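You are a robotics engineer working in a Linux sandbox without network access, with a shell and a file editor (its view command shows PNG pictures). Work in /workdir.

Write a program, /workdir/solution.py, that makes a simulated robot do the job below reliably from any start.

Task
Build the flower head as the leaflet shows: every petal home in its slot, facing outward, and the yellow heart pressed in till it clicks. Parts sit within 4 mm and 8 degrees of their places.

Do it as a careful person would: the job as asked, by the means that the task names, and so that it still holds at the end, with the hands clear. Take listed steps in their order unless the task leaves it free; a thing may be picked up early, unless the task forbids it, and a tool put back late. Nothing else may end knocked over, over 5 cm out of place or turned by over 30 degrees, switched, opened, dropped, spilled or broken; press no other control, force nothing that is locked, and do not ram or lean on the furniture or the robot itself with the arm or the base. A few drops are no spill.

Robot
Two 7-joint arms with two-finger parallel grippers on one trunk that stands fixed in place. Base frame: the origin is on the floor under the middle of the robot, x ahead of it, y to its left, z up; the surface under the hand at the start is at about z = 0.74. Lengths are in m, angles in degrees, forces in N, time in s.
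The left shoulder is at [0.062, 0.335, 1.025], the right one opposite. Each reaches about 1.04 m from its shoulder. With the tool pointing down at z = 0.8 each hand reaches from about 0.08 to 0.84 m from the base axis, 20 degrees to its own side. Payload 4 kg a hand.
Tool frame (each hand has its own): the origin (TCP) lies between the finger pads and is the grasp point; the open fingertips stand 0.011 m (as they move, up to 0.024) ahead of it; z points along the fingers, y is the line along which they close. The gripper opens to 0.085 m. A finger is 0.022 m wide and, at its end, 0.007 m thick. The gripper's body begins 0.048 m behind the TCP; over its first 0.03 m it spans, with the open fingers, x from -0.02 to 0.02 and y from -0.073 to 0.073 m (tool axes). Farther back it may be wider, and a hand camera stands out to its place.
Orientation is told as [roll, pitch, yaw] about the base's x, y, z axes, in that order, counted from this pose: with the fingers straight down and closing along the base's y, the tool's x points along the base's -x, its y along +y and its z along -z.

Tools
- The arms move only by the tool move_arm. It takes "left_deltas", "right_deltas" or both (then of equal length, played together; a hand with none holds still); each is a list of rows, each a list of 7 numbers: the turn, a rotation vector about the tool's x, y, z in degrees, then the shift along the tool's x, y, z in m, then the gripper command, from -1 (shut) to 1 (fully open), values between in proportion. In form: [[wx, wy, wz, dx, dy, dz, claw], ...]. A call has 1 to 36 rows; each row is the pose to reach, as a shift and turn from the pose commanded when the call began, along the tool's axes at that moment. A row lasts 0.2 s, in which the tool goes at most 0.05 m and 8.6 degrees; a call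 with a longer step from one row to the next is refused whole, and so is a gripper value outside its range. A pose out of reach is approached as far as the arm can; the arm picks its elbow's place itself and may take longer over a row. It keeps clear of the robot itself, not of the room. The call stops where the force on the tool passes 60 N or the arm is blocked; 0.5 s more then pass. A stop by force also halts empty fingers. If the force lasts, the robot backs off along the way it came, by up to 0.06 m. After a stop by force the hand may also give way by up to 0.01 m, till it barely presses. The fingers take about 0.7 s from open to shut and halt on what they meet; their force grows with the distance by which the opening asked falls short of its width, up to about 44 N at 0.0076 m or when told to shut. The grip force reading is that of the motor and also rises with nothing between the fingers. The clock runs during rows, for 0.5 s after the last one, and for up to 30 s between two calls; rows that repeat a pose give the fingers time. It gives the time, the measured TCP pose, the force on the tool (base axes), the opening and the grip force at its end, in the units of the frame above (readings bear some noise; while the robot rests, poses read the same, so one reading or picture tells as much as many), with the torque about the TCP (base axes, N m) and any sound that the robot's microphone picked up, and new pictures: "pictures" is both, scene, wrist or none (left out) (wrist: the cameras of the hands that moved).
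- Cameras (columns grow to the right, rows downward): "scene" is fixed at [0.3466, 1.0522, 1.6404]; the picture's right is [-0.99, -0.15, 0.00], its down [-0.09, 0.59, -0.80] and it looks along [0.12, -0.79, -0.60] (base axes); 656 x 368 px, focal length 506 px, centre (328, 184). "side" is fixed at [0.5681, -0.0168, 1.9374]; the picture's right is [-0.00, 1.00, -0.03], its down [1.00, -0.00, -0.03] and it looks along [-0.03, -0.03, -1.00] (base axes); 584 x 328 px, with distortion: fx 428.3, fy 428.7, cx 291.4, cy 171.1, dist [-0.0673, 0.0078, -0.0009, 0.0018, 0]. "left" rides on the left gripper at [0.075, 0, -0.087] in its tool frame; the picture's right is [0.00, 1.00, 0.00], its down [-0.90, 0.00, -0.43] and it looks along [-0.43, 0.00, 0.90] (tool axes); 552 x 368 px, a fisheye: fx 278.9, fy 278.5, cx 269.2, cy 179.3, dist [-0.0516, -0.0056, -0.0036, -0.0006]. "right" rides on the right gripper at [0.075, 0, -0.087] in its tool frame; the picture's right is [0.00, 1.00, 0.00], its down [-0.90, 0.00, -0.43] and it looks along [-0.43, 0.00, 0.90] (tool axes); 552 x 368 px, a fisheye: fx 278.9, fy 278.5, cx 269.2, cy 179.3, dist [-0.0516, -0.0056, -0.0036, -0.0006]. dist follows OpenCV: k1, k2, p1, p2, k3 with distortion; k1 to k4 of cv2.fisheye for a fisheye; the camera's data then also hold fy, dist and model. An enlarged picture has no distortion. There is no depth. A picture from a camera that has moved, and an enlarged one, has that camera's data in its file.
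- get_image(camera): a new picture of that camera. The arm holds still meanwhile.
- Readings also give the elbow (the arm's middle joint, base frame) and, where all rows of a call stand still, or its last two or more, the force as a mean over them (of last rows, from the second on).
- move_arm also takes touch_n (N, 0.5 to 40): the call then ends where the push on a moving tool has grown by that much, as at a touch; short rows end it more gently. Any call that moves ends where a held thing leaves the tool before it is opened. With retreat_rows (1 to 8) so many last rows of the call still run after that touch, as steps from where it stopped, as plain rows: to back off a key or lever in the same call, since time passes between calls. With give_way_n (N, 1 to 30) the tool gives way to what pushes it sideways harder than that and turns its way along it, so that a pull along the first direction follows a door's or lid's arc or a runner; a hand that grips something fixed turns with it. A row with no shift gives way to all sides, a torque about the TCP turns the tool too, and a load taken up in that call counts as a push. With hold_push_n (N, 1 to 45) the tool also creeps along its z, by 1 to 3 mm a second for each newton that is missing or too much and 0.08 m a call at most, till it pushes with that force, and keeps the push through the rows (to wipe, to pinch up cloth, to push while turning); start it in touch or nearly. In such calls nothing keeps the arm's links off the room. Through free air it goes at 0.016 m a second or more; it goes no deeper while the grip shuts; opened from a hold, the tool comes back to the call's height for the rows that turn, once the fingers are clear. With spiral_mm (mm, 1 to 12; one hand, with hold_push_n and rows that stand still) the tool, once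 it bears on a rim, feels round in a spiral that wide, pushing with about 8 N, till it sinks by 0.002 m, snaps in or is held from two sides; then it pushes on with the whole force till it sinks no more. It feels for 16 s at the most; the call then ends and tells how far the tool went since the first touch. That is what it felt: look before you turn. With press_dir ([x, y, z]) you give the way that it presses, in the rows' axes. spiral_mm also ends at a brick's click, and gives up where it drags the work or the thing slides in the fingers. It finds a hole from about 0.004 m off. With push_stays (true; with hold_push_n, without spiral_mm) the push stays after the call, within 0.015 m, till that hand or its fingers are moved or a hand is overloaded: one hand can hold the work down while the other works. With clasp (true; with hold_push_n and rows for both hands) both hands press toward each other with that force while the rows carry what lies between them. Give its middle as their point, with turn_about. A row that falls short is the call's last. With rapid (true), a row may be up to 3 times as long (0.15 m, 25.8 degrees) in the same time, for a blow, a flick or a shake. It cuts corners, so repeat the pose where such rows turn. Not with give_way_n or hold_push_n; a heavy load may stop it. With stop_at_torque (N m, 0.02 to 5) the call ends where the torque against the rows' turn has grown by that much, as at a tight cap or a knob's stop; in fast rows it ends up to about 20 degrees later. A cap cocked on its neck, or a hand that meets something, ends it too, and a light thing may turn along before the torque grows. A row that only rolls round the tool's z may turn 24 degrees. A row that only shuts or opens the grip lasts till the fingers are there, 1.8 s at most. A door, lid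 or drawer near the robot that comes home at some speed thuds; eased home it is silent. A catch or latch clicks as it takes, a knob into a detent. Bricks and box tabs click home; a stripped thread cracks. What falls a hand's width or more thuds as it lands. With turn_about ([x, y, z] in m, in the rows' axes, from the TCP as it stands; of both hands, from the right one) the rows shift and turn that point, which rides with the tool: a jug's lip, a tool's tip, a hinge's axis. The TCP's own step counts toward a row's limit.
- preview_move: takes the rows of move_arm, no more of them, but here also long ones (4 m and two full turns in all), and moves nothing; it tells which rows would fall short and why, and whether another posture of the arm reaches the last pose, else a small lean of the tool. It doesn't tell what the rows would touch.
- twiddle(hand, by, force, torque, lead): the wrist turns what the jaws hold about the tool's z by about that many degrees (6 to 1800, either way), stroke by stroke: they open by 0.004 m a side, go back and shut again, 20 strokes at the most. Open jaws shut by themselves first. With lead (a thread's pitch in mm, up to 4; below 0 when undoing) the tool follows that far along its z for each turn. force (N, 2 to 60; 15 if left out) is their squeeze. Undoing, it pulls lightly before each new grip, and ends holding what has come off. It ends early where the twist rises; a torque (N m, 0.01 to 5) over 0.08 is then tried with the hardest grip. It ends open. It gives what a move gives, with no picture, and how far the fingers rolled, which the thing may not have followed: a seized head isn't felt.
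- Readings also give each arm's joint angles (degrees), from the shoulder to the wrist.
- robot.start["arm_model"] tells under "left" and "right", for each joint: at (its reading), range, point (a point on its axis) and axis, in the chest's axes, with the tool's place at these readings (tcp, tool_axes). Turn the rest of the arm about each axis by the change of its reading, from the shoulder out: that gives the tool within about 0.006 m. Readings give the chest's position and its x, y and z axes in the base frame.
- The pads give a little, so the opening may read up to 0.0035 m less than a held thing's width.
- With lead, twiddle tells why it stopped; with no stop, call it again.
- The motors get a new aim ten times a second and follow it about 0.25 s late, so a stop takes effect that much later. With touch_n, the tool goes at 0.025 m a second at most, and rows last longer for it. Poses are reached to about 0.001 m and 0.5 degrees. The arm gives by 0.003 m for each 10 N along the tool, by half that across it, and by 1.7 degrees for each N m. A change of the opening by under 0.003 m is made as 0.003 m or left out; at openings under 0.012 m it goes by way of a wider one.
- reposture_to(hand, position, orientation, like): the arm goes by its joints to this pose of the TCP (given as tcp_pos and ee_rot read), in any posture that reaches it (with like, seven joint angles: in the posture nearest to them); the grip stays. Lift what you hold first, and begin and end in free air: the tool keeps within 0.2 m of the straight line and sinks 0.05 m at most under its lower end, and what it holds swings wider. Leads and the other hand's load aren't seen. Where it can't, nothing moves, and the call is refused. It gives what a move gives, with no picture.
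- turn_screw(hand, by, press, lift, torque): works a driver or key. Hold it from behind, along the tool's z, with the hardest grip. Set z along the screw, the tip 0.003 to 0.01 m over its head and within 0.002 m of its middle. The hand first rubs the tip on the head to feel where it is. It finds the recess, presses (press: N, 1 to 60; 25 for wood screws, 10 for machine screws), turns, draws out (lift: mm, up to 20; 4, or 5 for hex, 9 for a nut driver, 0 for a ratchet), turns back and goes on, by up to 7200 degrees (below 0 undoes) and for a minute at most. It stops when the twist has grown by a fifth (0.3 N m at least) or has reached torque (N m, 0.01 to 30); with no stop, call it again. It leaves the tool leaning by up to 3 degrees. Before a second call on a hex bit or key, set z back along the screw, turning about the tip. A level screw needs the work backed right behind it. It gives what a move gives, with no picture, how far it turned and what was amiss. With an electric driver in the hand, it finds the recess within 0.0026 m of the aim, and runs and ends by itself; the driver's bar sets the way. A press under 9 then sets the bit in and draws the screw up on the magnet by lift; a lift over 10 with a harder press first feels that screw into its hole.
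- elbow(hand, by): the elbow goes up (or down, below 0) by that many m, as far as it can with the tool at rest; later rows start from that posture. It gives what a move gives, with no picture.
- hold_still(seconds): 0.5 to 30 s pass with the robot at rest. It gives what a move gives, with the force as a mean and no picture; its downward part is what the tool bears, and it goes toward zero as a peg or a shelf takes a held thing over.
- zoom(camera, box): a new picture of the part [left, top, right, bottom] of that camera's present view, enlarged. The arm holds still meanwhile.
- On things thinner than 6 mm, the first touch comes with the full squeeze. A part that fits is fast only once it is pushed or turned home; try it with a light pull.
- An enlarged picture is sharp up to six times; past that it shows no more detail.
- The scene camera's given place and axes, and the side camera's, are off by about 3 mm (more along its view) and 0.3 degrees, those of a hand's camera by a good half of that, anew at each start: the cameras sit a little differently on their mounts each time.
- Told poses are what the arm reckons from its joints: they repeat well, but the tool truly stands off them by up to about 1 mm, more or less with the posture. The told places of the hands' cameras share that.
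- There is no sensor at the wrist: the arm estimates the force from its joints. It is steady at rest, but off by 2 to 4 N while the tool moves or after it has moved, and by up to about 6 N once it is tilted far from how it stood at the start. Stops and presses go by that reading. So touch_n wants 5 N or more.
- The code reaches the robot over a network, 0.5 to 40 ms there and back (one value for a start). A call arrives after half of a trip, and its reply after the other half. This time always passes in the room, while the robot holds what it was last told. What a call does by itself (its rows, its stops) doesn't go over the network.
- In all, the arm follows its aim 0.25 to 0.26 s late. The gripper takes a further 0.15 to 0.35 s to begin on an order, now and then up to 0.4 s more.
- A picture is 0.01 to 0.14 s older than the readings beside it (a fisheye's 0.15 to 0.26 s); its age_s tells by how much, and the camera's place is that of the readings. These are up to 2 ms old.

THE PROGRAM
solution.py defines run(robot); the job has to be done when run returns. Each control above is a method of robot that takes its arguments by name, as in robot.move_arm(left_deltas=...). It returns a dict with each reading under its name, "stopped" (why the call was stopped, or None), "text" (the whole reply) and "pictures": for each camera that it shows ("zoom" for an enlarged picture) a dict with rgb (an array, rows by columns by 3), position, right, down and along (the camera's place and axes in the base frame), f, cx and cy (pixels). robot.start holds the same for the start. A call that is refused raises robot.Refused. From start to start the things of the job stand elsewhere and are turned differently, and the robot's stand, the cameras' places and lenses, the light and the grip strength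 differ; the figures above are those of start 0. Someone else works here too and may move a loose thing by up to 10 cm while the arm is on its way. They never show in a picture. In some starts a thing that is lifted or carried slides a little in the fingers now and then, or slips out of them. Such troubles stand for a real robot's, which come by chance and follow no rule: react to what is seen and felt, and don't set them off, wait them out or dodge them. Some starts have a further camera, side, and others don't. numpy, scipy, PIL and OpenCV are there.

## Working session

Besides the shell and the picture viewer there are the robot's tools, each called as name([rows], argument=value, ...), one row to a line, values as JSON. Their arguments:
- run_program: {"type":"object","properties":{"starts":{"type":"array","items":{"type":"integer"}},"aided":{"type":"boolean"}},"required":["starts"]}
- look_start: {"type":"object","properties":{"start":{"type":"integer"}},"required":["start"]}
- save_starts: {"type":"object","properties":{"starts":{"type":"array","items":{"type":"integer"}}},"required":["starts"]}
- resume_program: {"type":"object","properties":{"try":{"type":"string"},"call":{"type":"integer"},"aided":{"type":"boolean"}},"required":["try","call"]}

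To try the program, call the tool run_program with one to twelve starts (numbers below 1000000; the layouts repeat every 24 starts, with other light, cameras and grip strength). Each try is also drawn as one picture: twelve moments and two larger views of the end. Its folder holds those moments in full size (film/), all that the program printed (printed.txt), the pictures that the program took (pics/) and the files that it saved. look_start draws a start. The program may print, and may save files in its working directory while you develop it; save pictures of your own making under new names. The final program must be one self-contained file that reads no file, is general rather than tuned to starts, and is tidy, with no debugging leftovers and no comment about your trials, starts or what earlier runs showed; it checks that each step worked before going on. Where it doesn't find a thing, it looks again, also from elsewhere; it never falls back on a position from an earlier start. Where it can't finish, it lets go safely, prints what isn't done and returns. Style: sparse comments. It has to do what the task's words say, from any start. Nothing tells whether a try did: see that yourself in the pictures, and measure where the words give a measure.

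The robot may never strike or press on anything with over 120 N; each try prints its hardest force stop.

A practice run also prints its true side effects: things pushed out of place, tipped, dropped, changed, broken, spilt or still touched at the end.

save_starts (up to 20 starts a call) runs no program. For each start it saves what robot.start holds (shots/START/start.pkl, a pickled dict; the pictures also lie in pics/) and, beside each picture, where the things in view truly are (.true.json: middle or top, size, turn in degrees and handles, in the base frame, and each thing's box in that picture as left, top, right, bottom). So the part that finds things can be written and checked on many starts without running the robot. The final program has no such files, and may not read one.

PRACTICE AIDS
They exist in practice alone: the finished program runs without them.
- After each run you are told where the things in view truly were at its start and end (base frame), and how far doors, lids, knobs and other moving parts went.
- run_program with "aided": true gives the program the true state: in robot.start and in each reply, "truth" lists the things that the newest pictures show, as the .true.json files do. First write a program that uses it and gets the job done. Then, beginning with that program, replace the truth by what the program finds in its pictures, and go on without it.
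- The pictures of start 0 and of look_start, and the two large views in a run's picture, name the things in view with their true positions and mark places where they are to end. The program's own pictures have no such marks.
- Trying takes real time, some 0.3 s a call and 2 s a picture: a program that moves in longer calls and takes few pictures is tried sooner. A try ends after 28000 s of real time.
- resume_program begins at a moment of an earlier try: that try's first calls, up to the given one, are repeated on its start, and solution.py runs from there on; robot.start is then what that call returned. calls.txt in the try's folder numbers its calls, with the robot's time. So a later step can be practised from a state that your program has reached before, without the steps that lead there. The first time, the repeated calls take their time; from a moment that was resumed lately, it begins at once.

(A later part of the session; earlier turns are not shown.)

```bash
cd /workdir && ls && wc -l src/* && cat build.sh devtail.py && cat src/a_shapes.py
```

```text
__pycache__
big_tri.npy
build.sh
cal0.npy
core.py
dev.py
devtail.py
fitheart.py
fithub.py
fithub2.py
fitpet.py
fitpet2.py
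grip0.py
kin0.py
lib0.py
med_tri.npy
model_big.pkl
model_med.pkl
model_sm.pkl
mont.py
pics
runs
shots
showsurvey.py
sm_tri.npy
solution.py
src
start0
t1.py
t10.py
t11.py
t12.py
t2.py
t3.py
t4.py
t5.py
t6.py
t7.py
t8.py
t9.py
tr.py
tri.py
v
vis0.py
  280 src/a_shapes.py
  246 src/b_vision.py
  386 src/c_world.py
  161 src/d_arms.py
  319 src/e_plans.py
  145 src/f_rig.py
   53 src/g_job.py
 1590 total
#!/bin/sh
cd /workdir && cat src/*.py > core.py && if [ "$1" = final ]; then cp core.py solution.py; else cat core.py devtail.py > solution.py; fi
python3 -m py_compile solution.py


# ======== development wrapper (not part of the final program)
import pickle, time, traceback, os


def _pack(reply):
    if not isinstance(reply, dict):
        return reply
    out = dict(reply)
    if out.get("pictures"):
        out["pictures"] = {k: {**p, "rgb": cv2.imencode(".png", p["rgb"])[1]} for k, p in out["pictures"].items()}
    return out


class _Recorder:
    def __init__(self, robot):
        self.robot, self.start, self.Refused = robot, robot.start, robot.Refused
        self.file = open("log.pkl", "wb")
        self.n = 0
        self.last = robot.start
        pickle.dump(("start", {}, _pack(robot.start)), self.file)

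    def __getattr__(self, name):
        def call(**kw):
            try:
                reply = getattr(self.robot, name)(**kw)
            except self.Refused as e:
                pickle.dump((name, kw, str(e)), self.file); self.file.flush()
                raise
            self.n += 1
            self.last = reply
            pickle.dump((name, kw, _pack(reply)), self.file); self.file.flush()
            return reply
        return call


_run = run


def run(robot):
    rec = _Recorder(robot)
    try:
        _run(rec)
    except Exception:
        traceback.print_exc()
    print("cpu", round(time.process_time()), "calls", rec.n)
"""Builds the flower head: large, medium and small petals into the hub, then the heart."""
from contextlib import suppress
from copy import copy
from dataclasses import dataclass, replace
from functools import cache, cached_property
from itertools import product

import cv2
import numpy as np
from numpy.linalg import inv, norm
from scipy.ndimage import distance_transform_edt, gaussian_filter1d, uniform_filter
from scipy.spatial import cKDTree
from scipy.spatial.transform import Rotation

MM = 0.001
UP = np.array([0.0, 0.0, 1.0])
TABLE_Z, BOARD_Z = 0.74, 0.749
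HUB, LARGE, MEDIUM, SMALL, HEART = -1, 0, 1, 2, 3
NAMES = ("large petal", "medium petal", "small petal", "heart")

# Per kind of part: number of seats, their radius, height over the hub's foot and first bearing.
RINGS = ((7, 0.058, 0.0755, 0), (6, 0.041, 0.0815, 30), (5, 0.024, 0.0875, 0), (1, 0, 0.0875, 0))

# A petal's origin is its shoulder; z runs up the block, x toward the blade. In tenths of a mm.
BLADE_OUTLINES = (
    """69,-38,82 105,-55,108 138,-93,136 168,-134,161 193,-176,185 216,-220,209 238,-263,231
    259,-307,254 280,-350,276 304,-378,297 344,-395,320 385,-413,340 426,-431,353 467,-449,358
    493,-432,355 521,-416,354 551,-400,353 579,-382,353 606,-364,353 625,-347,353 643,-329,353
    661,-294,352 677,-258,347 700,-240,344 722,-222,341 741,-201,335 754,-184,330 766,-150,320
    763,-124,313 762,-105,310 767,-76,307 792,-41,310 797,-21,313 802,-2,317 793,34,323
    780,53,326 768,71,328 763,108,330 768,145,328 756,181,325 729,213,323 705,233,322
    680,254,323 664,290,331 646,325,344 628,344,351 609,362,357 583,379,362 557,396,367
    529,412,368 500,428,370 471,447,372 437,433,365 403,418,353 371,404,337 339,391,319
    308,378,299 283,346,277 255,293,248 229,239,219 201,186,191 171,136,163 140,93,136
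    106,54,108 69,36,81""",
    """44,-33,124 81,-53,167 102,-84,201 120,-117,232 138,-155,263 154,-194,295 169,-234,327
    183,-274,358 199,-312,390 230,-332,424 268,-351,459 309,-373,491 351,-395,513 394,-373,519
    437,-351,529 482,-323,539 498,-308,543 515,-293,547 533,-262,549 549,-229,547 582,-204,552
    600,-186,551 619,-164,549 630,-133,540 627,-101,530 632,-68,527 642,-53,531 653,-37,537
    660,-19,541 664,-1,546 656,32,550 633,64,548 628,97,549 632,130,550 626,147,547 619,164,543
    594,193,535 572,210,530 550,228,524 535,260,530 518,290,539 501,306,543 484,322,545
    455,340,545 429,356,544 393,374,537 354,394,531 311,372,501 270,351,467 232,332,429
    202,312,394 183,267,355 166,220,317 148,174,279 128,128,242 105,87,204 83,53,169 58,35,133""",
    """65,-50,164 80,-75,201 92,-104,236 102,-135,273 110,-169,313 116,-204,355 122,-238,397
    139,-253,436 161,-267,480 184,-283,520 211,-301,557 257,-278,581 302,-254,609 334,-227,629
    349,-204,635 363,-178,638 393,-155,653 415,-129,658 424,-106,653 425,-59,638 444,-28,658
    450,-3,669 444,23,670 428,48,662 424,72,661 426,99,663 417,124,654 395,149,636 365,173,615
    341,218,623 326,233,623 310,247,621 277,266,609 246,281,593 216,298,576 189,281,535
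    165,265,490 143,251,445 125,237,403 120,207,364 114,176,326 107,144,288 97,113,250 84,80,209
    67,50,167""",
)
BLADE_RIBS = ("30,0,60 210,0,162 397,0,245 593,0,300 800,0,315",
              "30,0,110 173,0,250 324,0,368 486,0,469 662,0,545",
              "30,0,90 117,0,232 216,0,387 326,0,533 448,0,668")
LYING_PITCH = (31, 47, 64, 80.6)


# ---------------------------------------------------------------- geometry

def shift(x=0.0, y=0.0, z=0.0):
    pose = np.eye(4)
    pose[:3, 3] = x, y, z
    return pose


def turn(axes, *degrees):
    pose = np.eye(4)
    pose[:3, :3] = Rotation.from_euler(axes, [degrees], degrees=True).as_matrix()[0]
    return pose


def apply(pose, points):
    return np.asarray(points) @ pose[:3, :3].T + pose[:3, 3]


def moved(pose, offset, twist=(0, 0, 0)):
    """The pose shifted, and turned about its own origin, along the base's axes."""
    out = pose.copy()
    out[:3, 3] += offset
    out[:3, :3] = Rotation.from_rotvec(twist).as_matrix() @ pose[:3, :3]
    return out


def difference(start, end):
    """Shift and rotation vector from one pose to another, along the base's axes."""
    twist = Rotation.from_matrix(end[:3, :3] @ start[:3, :3].T).as_rotvec()
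    return np.r_[end[:3, 3] - start[:3, 3], twist]


def apart(a, b):
    delta = difference(a, b)
    return norm(delta[:3]), np.degrees(norm(delta[3:]))


def unit(vectors):
    return vectors / np.maximum(norm(vectors, axis=-1, keepdims=True), 1e-12)


def grid(*axes):
    return np.stack(np.meshgrid(*axes, indexing="ij"), -1)


def thin(points, cell):
    keys = np.round(points / cell).astype(np.int64) @ [1, 1 << 16, 1 << 32]
    return points[np.unique(keys, return_index=True)[1]]


def skin(mesh, spacing):
    """Points spread over a surface that is given as rows of vertices."""
    for axis in (0, 1):
        mesh = np.moveaxis(mesh, axis, 0)
        strips = [np.linspace(a, b, int(norm(b - a, axis=1).max() / spacing) + 2)
                  for a, b in zip(mesh, mesh[1:])]
        mesh = np.moveaxis(np.concatenate(strips), 0, axis)
    return thin(mesh.reshape(-1, 3), spacing)


def circle(radius, z, count=24):
    angle = np.arange(count) * 2 * np.pi / count
    return np.c_[radius * np.cos(angle), radius * np.sin(angle), np.full(count, z)]


def rectangle(half_x, half_y, z):
    return np.array([[1, 1, 1], [-1, 1, 1], [-1, -1, 1], [1, -1, 1]]) * [half_x, half_y, z]


def seat(kind, index):
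    count, radius, height, bearing = RINGS[kind]
    return turn("z", bearing + 360 * index / count) @ shift(radius, 0, height)


class Shape:
    """Convex cells for drawing, edges for fitting and a point cloud for clearance checks."""

    def __init__(self, kind, spacing=2.5 * MM):
        self.kind, self.spacing = kind, spacing
        self.cells = []
        self.edges = np.zeros((0, 5, 3))  # two ends, two face normals, the way into the body
        self.edge_colours = np.zeros(0, str)
        self.cloud = np.zeros((0, 3))

    def add_edges(self, colour, *columns):
        rows = np.stack(np.broadcast_arrays(*columns), -2).reshape(-1, 5, 3)
        self.edges = np.concatenate([self.edges, rows])
        self.edge_colours = np.r_[self.edge_colours, [colour] * len(rows)]

    def add_solid(self, rings, colour, sharp=True):
        rings = np.array(rings) * MM
        ahead = np.roll(rings, -1, 1)
        self.cells.append((colour, rings.reshape(-1, 3)))
        closed = np.concatenate([rings[:1] * [0, 0, 1], rings, rings[-1:] * [0, 0, 1]])
        closed = np.concatenate([closed, closed[:, :1]], 1)
        self.cloud = np.r_[self.cloud, skin(closed, self.spacing)]
        if sharp:
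            sides = unit(np.cross(ahead[:-1] - rings[:-1], rings[1:] - rings[:-1]))
            cap = np.broadcast_to(UP, rings[:1].shape)
            below, above = np.concatenate([-cap, sides]), np.concatenate([sides, cap])
            behind = np.roll(sides, 1, 1)
            self.add_edges(colour, rings, ahead, below, above, -below - above)
            self.add_edges(colour, rings[:-1], rings[1:], sides, behind, -sides - behind)

    def add_opening(self, place, outline):
        outline = apply(place, outline * MM)
        ahead = np.roll(outline, -1, 0)
        self.add_edges("green", outline, ahead, UP, -UP, np.cross(ahead - outline, UP))


def table_of(text):
    return np.array([row.split(",") for row in text.split()], float) * 0.1 * MM


def petal_shape(kind):
    shape = Shape(kind)
    half = 7 - kind
    shape.add_solid([rectangle(3.1, 6.4, 0), rectangle(3.1, 6.4, 19.9)], "petal")
    shape.add_solid([rectangle(1.3, half - 1.3, -16), rectangle(2.5, half, -13),
                     rectangle(2.5, half, 0)], "petal")
    outline, rib = table_of(BLADE_OUTLINES[kind]), table_of(BLADE_RIBS[kind])
    outline = np.r_[[rib[0] - [0, 3 * MM, 0]], outline, [rib[0] + [0, 3 * MM, 0]]]
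    axis = unit(rib[-1] - rib[0])
    spine = np.stack([np.interp(outline @ axis, rib @ axis, column) for column in rib.T], 1)
    halfway = spine + (outline - spine) * [0.33, 0.5, 0.33]
    mesh = np.stack([spine, halfway, outline])
    for row, i in product(range(2), range(len(outline) - 1)):
        shape.cells.append(("petal", mesh[row:row + 2, i:i + 2].reshape(4, 3)))
    rim, inward = outline[1:-1], (halfway - outline)[1:-1]
    shape.add_edges("petal", rim[:-1], rim[1:], UP, -UP, inward[:-1] + inward[1:])
    blade = skin(mesh, shape.spacing)
    shape.cloud = np.r_[shape.cloud, blade]
    shape.middle = blade.mean(0)
    inside = thin(shape.cloud[shape.cloud[:, 2] > 0], 9 * MM)
    around = rim + 5 * MM * unit(rim - shape.middle)
    shape.probes = [("petal", inside, 1.0), ("petal", thin(around[4:-4], 6 * MM), -0.7)]
    return shape


def heart_shape():
    """The origin is the shoulder between pin and neck; z runs toward the head."""
    shape = Shape(HEART)
    shape.add_solid([circle(4.2, -13.8), circle(4.9, -11.8), circle(4.9, 0)], "green")
    shape.add_solid([circle(7.9, 0), circle(7.9, 22)], "green")
    stem = thin(shape.cloud, 6 * MM)
    shape.add_solid([circle(18, 22), circle(19.3, 34)], "yellow")
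    shape.add_solid([circle(19.3, 33), circle(20.5, 42), circle(21, 51)], "yellow", sharp=False)
    shape.middle = np.array([0, 0, 35 * MM])
    head = np.concatenate([circle(12, z, 8) for z in (25, 35, 45)]) * MM
    shape.probes = [("yellow", head, 0.6), ("green", stem * [0.5, 0.5, 1], 0.4)]
    return shape


def hub_shape():
    shape = Shape(HUB, 4 * MM)
    for radius, low, high in ((67, 0, 75.5), (49, 75.5, 81.5), (32, 81.5, 87.5)):
        shape.add_solid([circle(radius, low), circle(radius, high)], "green", sharp=False)
    for kind in (LARGE, MEDIUM, SMALL):
        for index in range(RINGS[kind][0]):
            shape.add_opening(seat(kind, index), rectangle(3.8, 8.3 - kind, 0))
    shape.add_opening(seat(HEART, 0), circle(6.15, 0, 12))
    shape.middle = np.array([0, 0, RINGS[MEDIUM][2]])
    return shape


SHAPES = [petal_shape(LARGE), petal_shape(MEDIUM), petal_shape(SMALL), heart_shape(), hub_shape()]


@dataclass(eq=False)
class Thing:
    kind: int
    pose: np.ndarray
    sunk: bool = False  # its tang or pin is hidden in a slot
    cleared: bool = False  # it lies where the flower won't shut it in

    @property
    def shape(self):
        return SHAPES[self.kind]

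    @property
    def middle(self):
        return apply(self.pose, self.shape.middle)

    @property
    def cloud(self):
        return apply(self.pose, self.shape.cloud)


@cache
def gripper_boxes(opening):
    """Centres, half sizes and axes of boxes round the gripper, in the tool frame."""
    pad = opening / MM / 2
    lean = np.arcsin((pad - 5.7) / 57.5)
    joint = np.array([pad + 7.5, 57.5 * np.cos(lean) - 77.5])
    tip, crank = joint[1] + 44.5, np.radians(40.1) - lean
    knuckle = np.array([30.6 + 31.5 * np.cos(crank) + 3.7 * np.sin(crank),
                        -83.5 + 31.5 * np.sin(crank) - 3.7 * np.cos(crank)])
    bars = [((pad + 3.75, tip), (pad + 3.75, tip - 38), 3.75, 11),
            ((pad + 7, tip - 19), (pad + 7, joint[1] - 6), 6.5, 8),
            (joint + [0, 5], (13.2, -77.5), 6, 19.5), (joint + [0, -1], joint + [23, -7], 7, 13.5),
            (joint + [18, -2], knuckle, 6, 13.5), (knuckle + [5, 0], (30.6, -83.5), 7, 13)]
    boxes = []
    for (a, b, thick, wide), side in product(bars, (1, -1)):
        a, b = np.multiply(a, [side, 1]), np.multiply(b, [side, 1])
        y, z = unit(b - a)
        boxes.append((np.r_[0, (a + b) / 2], (wide, thick, norm(b - a) / 2),
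                      [[1, 0, 0], [0, z, y], [0, -y, z]]))
    level = np.eye(3)
    boxes += [((0, 0, -80), (30, 42, 15), level), ((0, 0, -120), (38, 38, 25), level),
              ((81.4, 0, -100.5), (16, 16, 15), turn("y", -25.4)[:3, :3]),
              ((55, 0, -112), (20, 8, 5), level), ((-45, 0, -102), (12, 16, 14), level),
              ((12, 0, -160), (58, 46, 15), level), ((0, 0, -250), (46, 46, 105), level)]
    centres, halves, axes = (np.array(column, float) for column in zip(*boxes))
    return centres * MM, halves * MM, axes


@cache
def box_points(opening, steps):
    centres, halves, axes = gripper_boxes(opening)
    lattice = grid(*[np.linspace(-1, 1, steps)] * 3).reshape(-1, 3)
    return centres[:, None] + (lattice * halves[:, None]) @ axes.transpose(0, 2, 1)
```

```bash
cd /workdir && cat src/b_vision.py
```

```text
# ---------------------------------------------------------------- pictures

class View:
    """A picture with its camera, its colour maps and the robot's own parts that it shows."""

    def __init__(self, picture, mount, grippers=(), links=()):
        self.picture, self.mount = picture, mount
        self.grippers, self.links = grippers, links
        self.size = picture["rgb"].shape[:2]
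        self.focal = np.array([picture["f"], picture.get("fy", picture["f"])])
        self.centre = np.array([picture["cx"], picture["cy"]]) - 0.5
        self.fisheye = picture.get("model") == "fisheye"
        self.told = shift(*picture["position"])
        u, _, vt = np.linalg.svd(np.c_[picture["right"], picture["down"], picture["along"]])
        self.told[:3, :3] = u @ vt
        self.drawn = {}

    @property
    def camera(self):
        return self.told @ self.mount

    @property
    def eye(self):
        return self.camera[:3, 3]

    def project(self, points):
        camera = self.camera
        local = (points - camera[:3, 3]) @ camera[:3, :3]
        flat, depth = local[..., :2], local[..., 2:]
        if not self.fisheye:
            return np.clip(flat / np.maximum(depth, 1e-4) * self.focal + self.centre, -9e3, 9e3)
        radius = np.maximum(norm(flat, axis=-1, keepdims=True), 1e-9)
        angle = np.arctan2(radius, depth)
        bend = np.polyval([*self.picture["dist"][::-1], 1], np.minimum(angle, 1.2) ** 2)
        return flat * (angle * bend / radius) * self.focal + self.centre

    def scale(self, point):
        """Pixels to the metre at that point."""
        return self.focal[0] / norm(point - self.eye)

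    def sees(self, point):
        return bool(sample(self.clear, self.project(point)))

    @cached_property
    def colours(self):
        red, green, blue = cv2.split(self.picture["rgb"].astype(np.float32))
        return {"petal": (red + blue) / 2 - green, "pale": (green + blue) / 2,
                "green": green - (red + blue) / 2, "yellow": 0.55 * green - blue}

    @cached_property
    def masks(self):
        smooth = cv2.GaussianBlur(self.picture["rgb"].astype(np.float32), (0, 0), 0.7)
        red, green, blue = cv2.split(smooth + 8)
        warm, cool = np.log(red / green), np.log(blue / green)
        masks = {"petal": (warm + 0.8 * cool > 0.22) & (warm > 0.15) & (red > 60),
                 "green": (warm < -0.3) & (cool < -0.15) & (green > 40),
                 "yellow": (cool + 1.5 * np.abs(warm) < -0.38) & (np.abs(warm) < 0.3),
                 "wood": (np.abs(warm - 0.22) < 0.17) & (np.abs(cool + 0.42) < 0.27) & (red > 90),
                 "grey": (np.abs(warm) < 0.16) & (np.abs(cool) < 0.2) & (green > 75)}
        return {name: mask.astype(np.uint8) for name, mask in masks.items()}

    @cached_property
    def clear(self):
        """Where the picture shows the room and not the robot or the lens's border."""
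        hidden = np.zeros(self.size, np.uint8)
        camera = self.camera
        for tool, opening in self.grippers:
            for box in apply(tool, box_points(opening, 3)):
                box = box[(box - camera[:3, 3]) @ camera[:3, 2] > 12 * MM]
                if len(box) > 2:
                    fill(hidden, self.project(box))
        for point in self.links:
            if (point - camera[:3, 3]) @ camera[:3, 2] > 0.03:
                fill(hidden, self.project(point + circle(0.05, 0, 8) @ camera[:3, :3].T))
        if self.fisheye:
            pixels = grid(*map(np.arange, self.size))[..., ::-1]
            hidden[norm((pixels - self.centre) / self.focal, axis=2) > 0.96] = 1
        return 1 - cv2.dilate(hidden, np.ones((7, 7)), borderValue=1)

    def draw(self, thing, colour=None):
        """The mask of the thing, or of its cells of one colour."""
        key = thing.kind, thing.sunk, colour, thing.pose.tobytes(), self.mount.tobytes()
        if key not in self.drawn:
            if len(self.drawn) > 60:
                self.drawn.clear()
            cells = [cell for shade, cell in thing.shape.cells if colour in (None, shade)
                     and not (thing.sunk and cell[:, 2].max() <= 0)]
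            pixels = self.project(apply(thing.pose, np.concatenate(cells)))
            mask, first = np.zeros(self.size, np.uint8), 0
            if (pixels.max(0) > 0).all() and (pixels.min(0) < self.size[::-1]).all():
                for cell in cells:
                    fill(mask, pixels[first:first + len(cell)])
                    first += len(cell)
            self.drawn[key] = mask
        return self.drawn[key]

    def cover(self, things):
        mask = np.zeros(self.size, np.uint8)
        for thing in things:
            mask |= self.draw(thing)
        return mask


def fill(mask, pixels):
    cv2.fillConvexPoly(mask, cv2.convexHull((pixels * 16).astype(np.int32)), 1, shift=4)


def sample(image, pixels):
    column, row = np.moveaxis(np.rint(pixels).astype(int), -1, 0)
    inside = (row >= 0) & (row < image.shape[0]) & (column >= 0) & (column < image.shape[1])
    return image[row * inside, column * inside] * inside


def grow(mask, pixels):
    return cv2.dilate(mask, np.ones((2 * int(pixels) + 1,) * 2, np.uint8))


def find_edges(image, pixels, normals, reach):
    """How far along each normal the image falls most steeply; nan where it doesn't."""
    steps = np.arange(-reach - 3, reach + 3.01, 0.5)
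    lines = (pixels[:, None] + steps[:, None] * normals[:, None]).astype(np.float32)
    values = cv2.remap(image, lines, None, cv2.INTER_LINEAR, borderMode=cv2.BORDER_REPLICATE)
    slope = -2 * gaussian_filter1d(values, 2, axis=1, order=1)
    before, here, after = slope[:, 5:-7], slope[:, 6:-6], slope[:, 7:-5]
    steps = steps[6:-6]
    merit = here * (here >= before) * (here > after) * np.exp(-0.7 * (steps / (reach + 1)) ** 2)
    best = np.arange(len(pixels)), merit.argmax(1)
    bend = np.minimum(before[best] - 2 * here[best] + after[best], -1e-6)
    offset = steps[best[1]] + np.clip(0.25 * (before[best] - after[best]) / bend, -0.5, 0.5)
    return np.where((merit[best] > 0) & (here[best] > 3), offset, np.nan)


class Sight:
    """What one view can tell about one thing among others."""

    def __init__(self, view, thing, others):
        self.view = view
        self.scale = view.scale(thing.middle)
        low = thing.middle[2] < BOARD_Z + 0.06
        front = [o for o in others if o.kind >= thing.kind or (o.kind == HUB and low)]
        back = [o for o in others if HUB < o.kind < thing.kind < HEART]
        self.free = view.clear & (1 - grow(view.cover(front), 1 + self.scale * MM))
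        self.behind = view.cover(back)

    def edges(self, thing, reach):
        """Outline points, their pixel gain for a shift, and the offset of the edge seen there."""
        view, shape, axes = self.view, thing.shape, thing.pose[:3, :3]
        a, b, face, other_face, inward = shape.edges.transpose(1, 0, 2)
        toward = apply(inv(thing.pose), view.eye) - a
        outline = (toward * face).sum(1) * (toward * other_face).sum(1) <= 0
        if thing.sunk:
            outline &= np.minimum(a[:, 2], b[:, 2]) >= 0
        counts = np.clip(norm(b - a, axis=1) / max(3 / self.scale, 1.5 * MM), 1, 12).astype(int)
        counts *= outline
        which = np.repeat(np.arange(len(a)), counts)
        share = (np.arange(len(which)) - (np.cumsum(counts) - counts)[which] + 0.5) / counts[which]
        points = apply(thing.pose, a[which] + share[:, None] * (b - a)[which])
        pixels = view.project(points)
        gains = (view.project(points[:, None] + 1e-5 * np.eye(3)) - pixels[:, None]) / 1e-5
        along = unit(np.einsum("ni,nij->nj", (b - a)[which] @ axes.T, gains))
        normals = along[:, ::-1] * [1, -1]
        gains = np.einsum("nij,nj->ni", gains, normals)
        sign = -np.sign((gains * (inward[which] @ axes.T)).sum(1))[:, None]
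        normals, gains = normals * sign, gains * sign
        outside = pixels + normals * (2 + 0.4 * MM * self.scale)
        keep = sample(self.free, outside) & sample(self.free, pixels - 2 * normals) > 0
        if thing.kind != HUB:
            keep &= sample(view.draw(thing), outside) == 0
        colours = np.where(sample(self.behind, outside), "pale", shape.edge_colours[which])
        offsets = np.full(len(points), np.nan)
        for colour in set(colours[keep]):
            chosen = keep & (colours == colour)
            offsets[chosen] = find_edges(view.colours[colour], pixels[chosen], normals[chosen],
                                         int(np.clip(reach * self.scale, 2, 45)))
        return points[keep], gains[keep], offsets[keep]


@dataclass
class Match:
    support: float  # share of the outline that lies on an edge in the pictures
    count: int
    spread: np.ndarray  # covariance of shift and turn


def fit(thing, views, others, leeway, reaches, axes=np.eye(3), slop=0.7, mount=None):
    """Moves the thing till its outline lies on the edges in the views.

    leeway: how far it may be off along and about the axes (mm, degrees). reaches: the search
    width of each round (mm). slop: how far each camera may be off (mm). A mount that is given
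    is corrected too."""
    sights = [Sight(view, thing, others) for view in views]
    sigma = np.r_[np.multiply(leeway[:3], MM), np.radians(leeway[3:]), [2 * MM] * 3, [0.003] * 3,
                  np.repeat(np.broadcast_to(slop, len(views)), 3) * MM]
    whiten = np.diag(1 / sigma)
    whiten[:6, :6] = whiten[:6, :6] @ np.kron(np.eye(2), axes.T)
    prior, start, drift = whiten.T @ whiten, thing.pose, np.zeros(len(sigma))
    for reach in np.multiply(reaches, MM):
        rows, offsets, blurs = [], [], []
        for n, sight in enumerate(sights):
            own = slice(12 + 3 * n, 15 + 3 * n)
            seen = Thing(thing.kind, moved(thing.pose, drift[own]), thing.sunk)
            points, gains, offset = sight.edges(seen, reach)
            row = np.zeros((len(points), len(sigma)))
            row[:, :6] = np.c_[gains, np.cross(points - seen.pose[:3, 3], gains)]
            row[:, own] = gains
            if mount is not None:
                frame, rays = sight.view.camera[:3, :3], points - sight.view.eye
                row[:, 6:12] = -np.c_[gains @ frame, np.cross(rays, gains) @ frame]
            rows.append(row)
            offsets.append(offset)
            blurs.append(np.full(len(points), 0.45 + 0.25 * MM * sight.scale))
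        rows, offsets, blurs = map(np.concatenate, (rows, offsets, blurs))
        count, found = len(offsets), ~np.isnan(offsets)
        rows, offsets = rows[found] / blurs[found, None], offsets[found] / blurs[found]
        drift[:6] = difference(start, thing.pose)
        if mount is not None:
            drift[6:12] = difference(np.eye(4), mount)
        step = np.zeros(len(sigma))
        for slack in (4, 2, 1, 1):
            misses = offsets - rows @ step
            weights = 0.5 / (1 + (misses / max(1, slack * reach / (5 * MM))) ** 2)
            normal = rows.T @ (rows * weights[:, None]) + prior
            step = np.linalg.solve(normal, rows.T @ (weights * offsets) - prior @ drift)
        drift += step
        thing.pose = moved(thing.pose, step[:3], step[3:6])
        if mount is not None:
            mount[:] = mount @ moved(np.eye(4), step[6:9], step[9:12])
    hits = np.sum(np.abs(offsets - rows @ step) < 1.3)
    return Match(hits / max(count, 12), count, inv(normal)[:6, :6])


def filled(thing, views, others):
    """The share of the thing's visible area that has its colour."""
    right = total = 0.0
    for view in views:
        free = Sight(view, thing, others).free
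        weight = 1 / view.scale(thing.middle) ** 2
        for colour in {shade for shade, _ in thing.shape.cells}:
            area = cv2.erode(view.draw(thing, colour), np.ones((3, 3))) & free
            shown = view.masks[colour] if thing.kind < HEART else (
                view.masks["green"] | view.masks["yellow"])
            right += weight * cv2.countNonZero(area & shown)
            total += weight * cv2.countNonZero(area)
    return right / max(total, 1e-4)
```

```bash
cd /workdir && cat src/c_world.py
```

```text
# ---------------------------------------------------------------- finding things

BOARD_HALF = np.array([0.1825, 0.4425])
STAND_HEIGHT = 0.0165
STANDS = np.array([  # on the board, from its middle (mm): petals' stands, then the heart's
    *product((-112, 1, 114), (324, 418)), (114, 230), *product((26, 126), (-179, -268, -357)),
    *product((-61,), (-191, -271, -351)), (-136, -231), (-136, -311), (-100, 204)]) * MM
STAND_KINDS = np.repeat((LARGE, MEDIUM, SMALL, HEART), [ring[0] for ring in RINGS]).tolist()
LEAFLET_HALF_WIDTH, LEAFLET_LENGTH, LEAFLET_LEAN = 0.21, 0.308, 30
LEAFLET_DRAWINGS = (("green", 152, 210, 32), ("petal", 50, 205, 36), ("petal", -50, 205, 38),
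                    ("petal", -151, 205, 38), ("petal", 151, 68, 35), ("petal", 26, 85, 48),
                    ("petal", -126, 72, 47))
AREA_X, AREA_Y = (0.17, 1.0), (-0.7, 0.7)


def agreement(views, images, points, least=1):
    """The mean of the images at these points, over the views that see them."""
    total, count = np.zeros((2, *points.shape[:-1]), np.float32)
    for view, image in zip(views, images):
        pixels = view.project(points)
        seen = sample(view.clear, pixels)
        total += seen * sample(image, pixels)
        count += seen
    return total / np.maximum(count, least)


def climb(score, start, steps, rounds=4):
    """Grid search round the best so far, with ever finer steps."""
    best = np.array(start, float)
    pattern = grid(*[np.arange(-2, 3)] * len(best)).reshape(-1, len(best))
    for n in range(rounds):
        options = best + pattern * steps / 2 ** n
        scores = score(options)
        best = options[scores.argmax()]
    return best, scores.max()


def placed(options, points):
    """The points, for each option of x, y and bearing in degrees."""
    angle = np.radians(options[:, 2:])
    x, y, z = points.T
    return np.stack([options[:, :1] + x * np.cos(angle) - y * np.sin(angle),
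                     options[:, 1:2] + x * np.sin(angle) + y * np.cos(angle), z + 0 * angle], -1)


def probe_score(views, probes, options):
    return sum(weight * agreement(views, [v.masks[colour] for v in views],
                                  placed(options, points)).mean(1)
               for colour, points, weight in probes)


def find_board(views):
    plane = grid(np.arange(*AREA_X, 0.005), np.arange(*AREA_Y, 0.005), [BOARD_Z])[:, :, 0]
    wood = agreement(views, [v.masks["wood"] - 0.5 * v.masks["grey"] for v in views], plane)
    share = uniform_filter(wood, tuple((BOARD_HALF / 0.0025).astype(int)), mode="constant")
    if share.max() < 0.3:
        return None
    probes = []
    for margin, weight in ((-6, 1), (-2, 1), (2, -1), (6, -1)):
        corners = rectangle(*(BOARD_HALF + margin * MM), BOARD_Z)
        probes.append(("wood", np.linspace(corners, np.roll(corners, 1, 0), 30).reshape(-1, 3),
                       weight))
    start = [*plane.reshape(-1, 3)[share.argmax(), :2], 0]
    (x, y, bearing), _ = climb(lambda o: probe_score(views, probes, o), start, (0.005, 0.005, 2))
    return shift(x, y, BOARD_Z) @ turn("z", bearing)


def find_leaflet(views, board):
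    """The frame of the sheet behind the board: y along its lower edge, z up its face."""
    sheet = shift(z=TABLE_Z) @ turn("y", LEAFLET_LEAN)
    probes, blank = [], []
    for colour, y, z, radius in LEAFLET_DRAWINGS:
        ring = [(circle(r, 0, 8)[:, ::-1] + [0, y, z]) * MM for r in (radius - 9, radius + 16)]
        probes.append((colour, apply(sheet, ring[0]), 1 / 7))
        blank.append(apply(sheet, ring[1]))
    probes.append(("grey", np.concatenate(blank), 1))
    options = grid(board[0, 3] + np.arange(0.17, 0.35, 0.015),
                   board[1, 3] + np.arange(-0.24, 0.25, 0.02), np.arange(-24, 25, 6)).reshape(-1, 3)
    starts = options[np.argsort(-probe_score(views, probes, options))[:3]]
    (x, y, bearing), score = max((climb(lambda o: probe_score(views, probes, o), start,
                                        (0.008, 0.008, 3), 3) for start in starts),
                                 key=lambda found: found[1])
    return shift(x, y) @ turn("z", bearing) @ sheet if score > 1.1 else None


def resting(kind, attitude):
    """The part in that attitude with its lowest point at height 0 and its middle at x = y = 0."""
    shape = SHAPES[kind]
    x, y, _ = apply(attitude, shape.middle)
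    return shift(-x, -y, -apply(attitude, shape.cloud)[:, 2].min()) @ attitude


def attitudes(kind, unusual):
    lying = LYING_PITCH[kind]
    if kind == HEART:
        return [turn("y", pitch) for pitch in ((30, 55, 105, 135, 180) if unusual else (0, lying))]
    if not unusual:
        return [turn("y", pitch) for pitch in (2.5, lying - 15, lying, lying + 20)]
    return [turn("XY", roll, pitch) for roll in (-70, -35, 0, 35, 70)
            for pitch in range(0, 360, 30 if abs(roll) < 50 else 60)]


def best_views(views, point):
    """The views that see the point, near and steep ones first."""
    return sorted((view for view in views if view.sees(point)),
                  key=lambda view: norm(view.eye - point) / unit(view.eye - point)[2] ** 2)[:7]


def paleness(thing, views):
    ratios = []
    for view in views:
        area = cv2.erode(view.draw(thing), np.ones((3, 3))) & view.clear & view.masks["petal"]
        red, green, blue = view.picture["rgb"][area > 0].T.astype(float)
        ratios.append((green + blue) / (2 * red + 1))
    ratios = np.concatenate(ratios)
    return np.median(ratios) if len(ratios) else 0.0


class World:
    """What is known of the table: fixed things, the hub, seated parts and loose parts."""

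    def __init__(self):
        self.board = self.leaflet = self.hub = None
        self.seated, self.loose = {}, []
        room = grid(np.arange(0.2, 1, 0.02), np.arange(-0.8, 0.8, 0.02), np.arange(0.86, 1.01, 0.02))
        self.clutter = room[room[..., 2] < 0.87 + (room[..., 0] - 0.62).clip(0)]

    @property
    def things(self):
        return [self.hub, *self.seated.values(), *self.loose] if self.hub else []

    def others(self, thing):
        return [other for other in self.things if other is not thing]

    def seat_pose(self, kind, index):
        return self.hub.pose @ seat(kind, index)

    def free_seats(self, kind):
        return [index for index in range(RINGS[kind][0]) if (kind, index) not in self.seated]

    def on_board(self, points, margin=0.0):
        local = apply(inv(self.board), points)
        return (np.abs(local[..., :2]) < BOARD_HALF + margin).all(-1)

    def floor(self, points):
        return np.where(self.on_board(points, 2 * MM), BOARD_Z, TABLE_Z)

    def stand_places(self):
        return apply(self.board, np.c_[STANDS, np.full(len(STANDS), STAND_HEIGHT)])

    def fixed_cloud(self):
        if self.board is None:
            return self.clutter
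        stand = skin(np.array([rectangle(half, half * 0.66, z)[[0, 1, 2, 3, 0]] for half, z in (
            (0.016, 0), (0.016, STAND_HEIGHT), (0, STAND_HEIGHT))]), 3 * MM)
        ring = skin(np.array([circle(radius, z) for radius, z in (
            (0.0145, 0), (0.0145, STAND_HEIGHT), (0, STAND_HEIGHT))]), 3 * MM)
        pieces = [(ring if n == len(STANDS) else stand) + [x, y, 0]
                  for n, (x, y) in enumerate(STANDS, 1)]
        corners = rectangle(*BOARD_HALF, 0)
        pieces.append(np.linspace(corners, np.roll(corners, 1, 0), 200).reshape(-1, 3))
        pieces = [apply(self.board, np.concatenate(pieces)), self.clutter]
        if self.leaflet is not None:
            half = LEAFLET_HALF_WIDTH + 0.012
            face = grid([-0.008], np.arange(-half, half + MM, 0.012),
                        np.linspace(0.01, LEAFLET_LENGTH + 0.012, 28)).reshape(-1, 3)
            face = apply(self.leaflet, face)
            sides = [face[rows] * [1, 1, share] + UP * TABLE_Z * (1 - share)
                     for rows in (slice(28), slice(-28, None)) for share in np.arange(0, 1, 0.06)]
            pieces += [face, *sides]
        return np.concatenate(pieces)

    def hide_leaflet(self, views):
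        if self.leaflet is None:
            return
        face = grid([0], np.linspace(-1, 1, 9) * (LEAFLET_HALF_WIDTH - 0.01),
                    np.linspace(0.015, LEAFLET_LENGTH, 7))[0]
        for view in views:
            mask, points = np.zeros(view.size, np.uint8), apply(self.leaflet, face)
            ahead = (points - view.eye) @ view.camera[:3, 2] > 0.02
            pixels = view.project(points)
            for i, j in product(range(8), range(6)):
                if ahead[i:i + 2, j:j + 2].all():
                    fill(mask, pixels[i:i + 2, j:j + 2].reshape(4, 2))
            view.clear &= 1 - mask

    def place_hub(self, pose):
        for thing in self.seated.values():
            thing.pose = pose @ inv(self.hub.pose) @ thing.pose
        self.hub.pose = pose

    def fit_hub(self, views, others=(), reaches=(4, 3, 2, 1, 1), mount=None):
        """Refines the hub's pose; False, with nothing changed, where it isn't there."""
        hub = Thing(HUB, self.hub.pose)
        match = fit(hub, views, [*self.seated.values(), *others], (5, 5, 0.3, 0.1, 0.1, 2),
                    reaches, mount=mount)
        if match.support < 0.5:
            return False
        self.place_hub(hub.pose)
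        return True

    def find_hub(self, views):
        top = RINGS[SMALL][2] + BOARD_Z
        plane = grid(np.arange(*AREA_X, 0.003), np.arange(*AREA_Y, 0.003), [top])[:, :, 0]
        green = agreement(views, [v.masks["green"] for v in views], plane, min(2, len(views)))
        green = cv2.GaussianBlur(green, (0, 0), 4 if self.seated else 12)
        probes = []
        for kind in (LARGE, MEDIUM, SMALL, HEART):
            free = [seat(kind, index) for index in self.free_seats(kind)]
            if free:
                rims = [apply(pose, circle(9.5 * MM, BOARD_Z, 4) @ turn("z", 45)[:3, :3])
                        for pose in free]
                slots = [apply(pose, [[0, y * MM, BOARD_Z] for y in (-4, 0, 4)]) for pose in free]
                probes += [("green", np.concatenate(slots), -1), ("green", np.concatenate(rims), 1),
                           ("petal", np.concatenate(slots), -1)]
        for (kind, index), thing in self.seated.items():
            probes += [(colour, apply(seat(kind, index), points[::3]) + UP * BOARD_Z, weight / 3)
                       for colour, points, weight in thing.shape.probes]
        probes = [(colour, np.concatenate([p for c, p, w in probes if (c, w) == (colour, weight)]),
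                   weight * sum((c, w) == (colour, weight) for c, _, w in probes))
                  for colour, weight in dict.fromkeys((c, w) for c, _, w in probes)]
        found = []
        for _ in range(3):
            seed = plane.reshape(-1, 3)[green.argmax()]
            green[norm(plane - seed, axis=2) < 0.03] = 0
            near = [view for view in views if view.sees(seed)]
            near = sorted(near, key=lambda view: -unit(view.eye - seed)[2])[:3]
            if not near:
                break
            steps = np.arange(-0.012, 0.0121, 0.004)
            options = grid(seed[0] + steps, seed[1] + steps, np.arange(0, 360, 4)).reshape(-1, 3)
            for start in options[np.argsort(-probe_score(near, probes, options))[:3]]:
                found.append(climb(lambda o: probe_score(near, probes, o), start,
                                   (0.002, 0.002, 2), 2))
        before = self.hub
        for (x, y, bearing), _ in sorted(found, key=lambda entry: -entry[1])[:3]:
            self.hub = self.hub or Thing(HUB, np.eye(4))
            was = self.hub.pose
            self.place_hub(shift(x, y, BOARD_Z) @ turn("z", bearing))
            if self.fit_hub([view for view in views if view.sees(self.hub.middle)]):
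                return True
            self.place_hub(was)
        self.hub = before
        return False

    def evidence(self, views, colour, known):
        """1 where the colour shows unexplained, 0.5 where a known thing may hide it."""
        images = []
        for view in views:
            hidden = grow(view.cover([t for t in known if t.kind != HUB]), 1)
            shown = view.masks[colour].astype(np.float32)
            shown[(view.draw(self.hub) > 0) & (shown == 0)] = 0.3
            images.append(np.where(hidden, np.float32(0.5), shown))
        return images

    def guesses(self, views, seed, kinds, known, unusual):
        """The likeliest poses of a part whose middle lies near the seed."""
        step = np.array([3, 3, 4]) * MM
        base = float(self.floor(seed))
        levels = [base] if seed[2] < BOARD_Z + 0.075 else np.arange(-0.045, 0, 0.012) + seed[2]
        low = np.r_[seed[:2] - 36 * step[:2], levels[0] - 2 * step[2]]
        space = low + grid(np.arange(73), np.arange(73), np.arange(40)) * step
        strides = np.array([73 * 40, 40, 1])
        colours = {colour for kind in kinds for colour, _, _ in SHAPES[kind].probes}
        fields = {colour: agreement(views, self.evidence(views, colour, known), space).ravel()
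                  for colour in colours}
        nudges = grid(np.arange(-6, 7, 2), np.arange(-6, 7, 2), [0]).reshape(-1, 3)
        bearings = np.c_[np.tile(seed[:2], (24, 1)), np.arange(24) * 15]
        found = []
        for kind, level in product(kinds, levels):
            for attitude in attitudes(kind, unusual):
                pose = shift(z=level) @ resting(kind, attitude)
                scores = 0
                for colour, points, weight in SHAPES[kind].probes:
                    cells = np.rint((placed(bearings, apply(pose, points)) - low) / step) @ strides
                    cells = cells.astype(int)[:, None] + (nudges @ strides)[:, None]
                    scores = scores + weight * fields[colour].take(cells, mode="clip").mean(2)
                best = scores.max(1)
                peaks = np.flatnonzero((best >= np.roll(best, 1)) & (best >= np.roll(best, -1)))
                for n in peaks[np.argsort(-best[peaks])[:2]]:
                    x, y = seed[:2] + (nudges[scores[n].argmax()] * step)[:2]
                    found.append((best[n], Thing(kind, shift(x, y) @ turn("z", 15 * n) @ pose)))
        return [thing for _, thing in sorted(found, key=lambda entry: -entry[0])]

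    def in_stand(self, thing):
        gap = norm(self.stand_places() - thing.pose[:3, 3], axis=1).min()
        return thing.pose[2, 2] > 0.95 and gap < 0.012

    def fit_part(self, thing, views, others, reaches, leeway=(10, 10, 6, 15, 15, 15)):
        """Refines a part's pose and tells how well the pictures bear it out, from 0 to 1."""
        thing.sunk = thing.sunk or self.in_stand(thing)
        match = fit(thing, views, others, leeway, reaches)
        if thing.kind == HEART:
            x, y, z = thing.pose[:3, 2]
            thing.pose = shift(*thing.pose[:3, 3]) @ turn(
                "ZY", *np.degrees([np.arctan2(y, x), np.arccos(np.clip(z, -1, 1))]))
        if match.count < 20 or min(thing.pose[2, 3], thing.middle[2] + 0.01) < TABLE_Z - 3 * MM:
            return 0.0
        return match.support * filled(thing, views, others) ** 2

    def identify(self, views, seed, kinds, known):
        views = best_views(views, seed)[:4]
        near = [t for t in known if norm(t.middle - seed) < 0.25]
        best, best_score = None, 0.45
        for unusual in (False, True) if views else ():
            for thing in self.guesses(views, seed, kinds, near, unusual)[:8]:
                score = self.fit_part(thing, views, near, (9, 7, 5, 3, 2, 2))
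                if score > best_score and thing.kind != HEART:
                    pale = paleness(thing, views)
                    score *= 1 - 0.4 * ((pale > 0.45) != (thing.kind == SMALL))
                if score > best_score:
                    best, best_score = thing, score
                if best_score > 0.85:
                    return best
            if best_score > 0.7:
                break
        return best

    def find_parts(self, views):
        """Lists the loose parts anew, and keeps what else is coloured as clutter."""
        self.loose = []
        for kind, place in zip(STAND_KINDS, self.stand_places()):
            pose = moved(self.board @ turn("ZY", -90, 2.5), place - self.board[:3, 3])
            thing = Thing(kind, pose, True)
            near = best_views(views, thing.middle)
            if near and filled(thing, near, self.things) > 0.6 and self.fit_part(
                    thing, near, self.things, (5, 3, 2, 2), (4, 4, 2, 3, 3, 3)) > 0.6:
                self.loose.append(thing)
        step = 0.005
        space = grid(np.arange(*AREA_X, step), np.arange(*AREA_Y, step),
                     np.arange(0.757, 0.93, 0.014))
        from_hub = norm(space[..., :2] - self.hub.pose[:2, 3], axis=-1)
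        usable = (space[..., 2] < 0.835) | (from_hub < 0.15)
        pixels = [view.project(space[usable]) for view in views]
        seen = np.array([sample(view.clear, at) for view, at in zip(views, pixels)])
        for colour, kinds in (("yellow", [HEART]), ("petal", [LARGE, MEDIUM, SMALL])):
            tried = np.zeros(space.shape[:2], bool)
            for _ in range(40):
                images = self.evidence(views, colour, self.things)
                values = np.array([sample(image, at) for image, at in zip(images, pixels)]) * seen
                fresh = (values == 1).sum(0)
                field = np.zeros(usable.shape, np.float32)
                field[usable] = fresh * (fresh >= 2) * (values.sum(0) >= 0.62 * seen.sum(0)) * (
                    ((values == 0) & seen).sum(0) <= 0.2 * seen.sum(0))
                depth = distance_transform_edt(field.max(2) > 0) * ~tried
                if depth.max() * step < 0.011:
                    break
                depth += cv2.GaussianBlur(depth, (0, 0), 2)
                i, j = np.unravel_index(np.argmax(depth * ~tried), depth.shape)
                column = field[max(i - 3, 0):i + 4, max(j - 3, 0):j + 4].sum((0, 1))
                seed = space[i, j, column.argmax()]
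                tried |= norm(space[:, :, 0, :2] - seed[:2], axis=2) < 0.02
                thing = self.identify(views, seed, kinds, self.things)
                if thing:
                    self.loose.append(thing)
        for thing in list(self.loose):
            near = best_views(views, thing.middle)
            if self.fit_part(thing, near, self.others(thing), (3, 2, 2)) < 0.4:
                self.loose.remove(thing)
        self.settle_board()
        self.find_clutter(views)

    def settle_board(self):
        """Standing petals show more exactly than the board's edges where the stands are."""
        feet = np.array([t.pose[:3, 3] for t in self.loose if t.sunk and t.kind != HEART])
        if len(feet) < 4:
            return
        for _ in range(2):
            stands = self.stand_places()
            misses = feet - stands[norm(feet[:, None] - stands, axis=2).argmin(1)]
            arms = np.cross(UP, feet - misses - self.board[:3, 3])
            rows = np.c_[np.tile(np.eye(2), (len(feet), 1)), arms[:, :2].ravel()]
            x, y, angle = np.linalg.solve(rows.T @ rows + 0.01 * np.eye(3),
                                          rows.T @ misses[:, :2].ravel())
            self.board = moved(self.board, (x, y, 0), angle * UP)

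    def find_clutter(self, views):
        space = grid(np.arange(AREA_X[0], 1.1, 0.01), np.arange(-0.85, 0.75, 0.01),
                     np.arange(0.775, 1.04, 0.012))
        images = [grow(view.masks["petal"] | view.masks["green"], 2)
                  & (1 - grow(view.cover(self.things), 5)) for view in views]
        solid = agreement(views, images, space, 3) > 0.85
        solid = np.maximum.accumulate(solid[..., ::-1], 2)[..., ::-1]
        self.clutter = space[solid]
```

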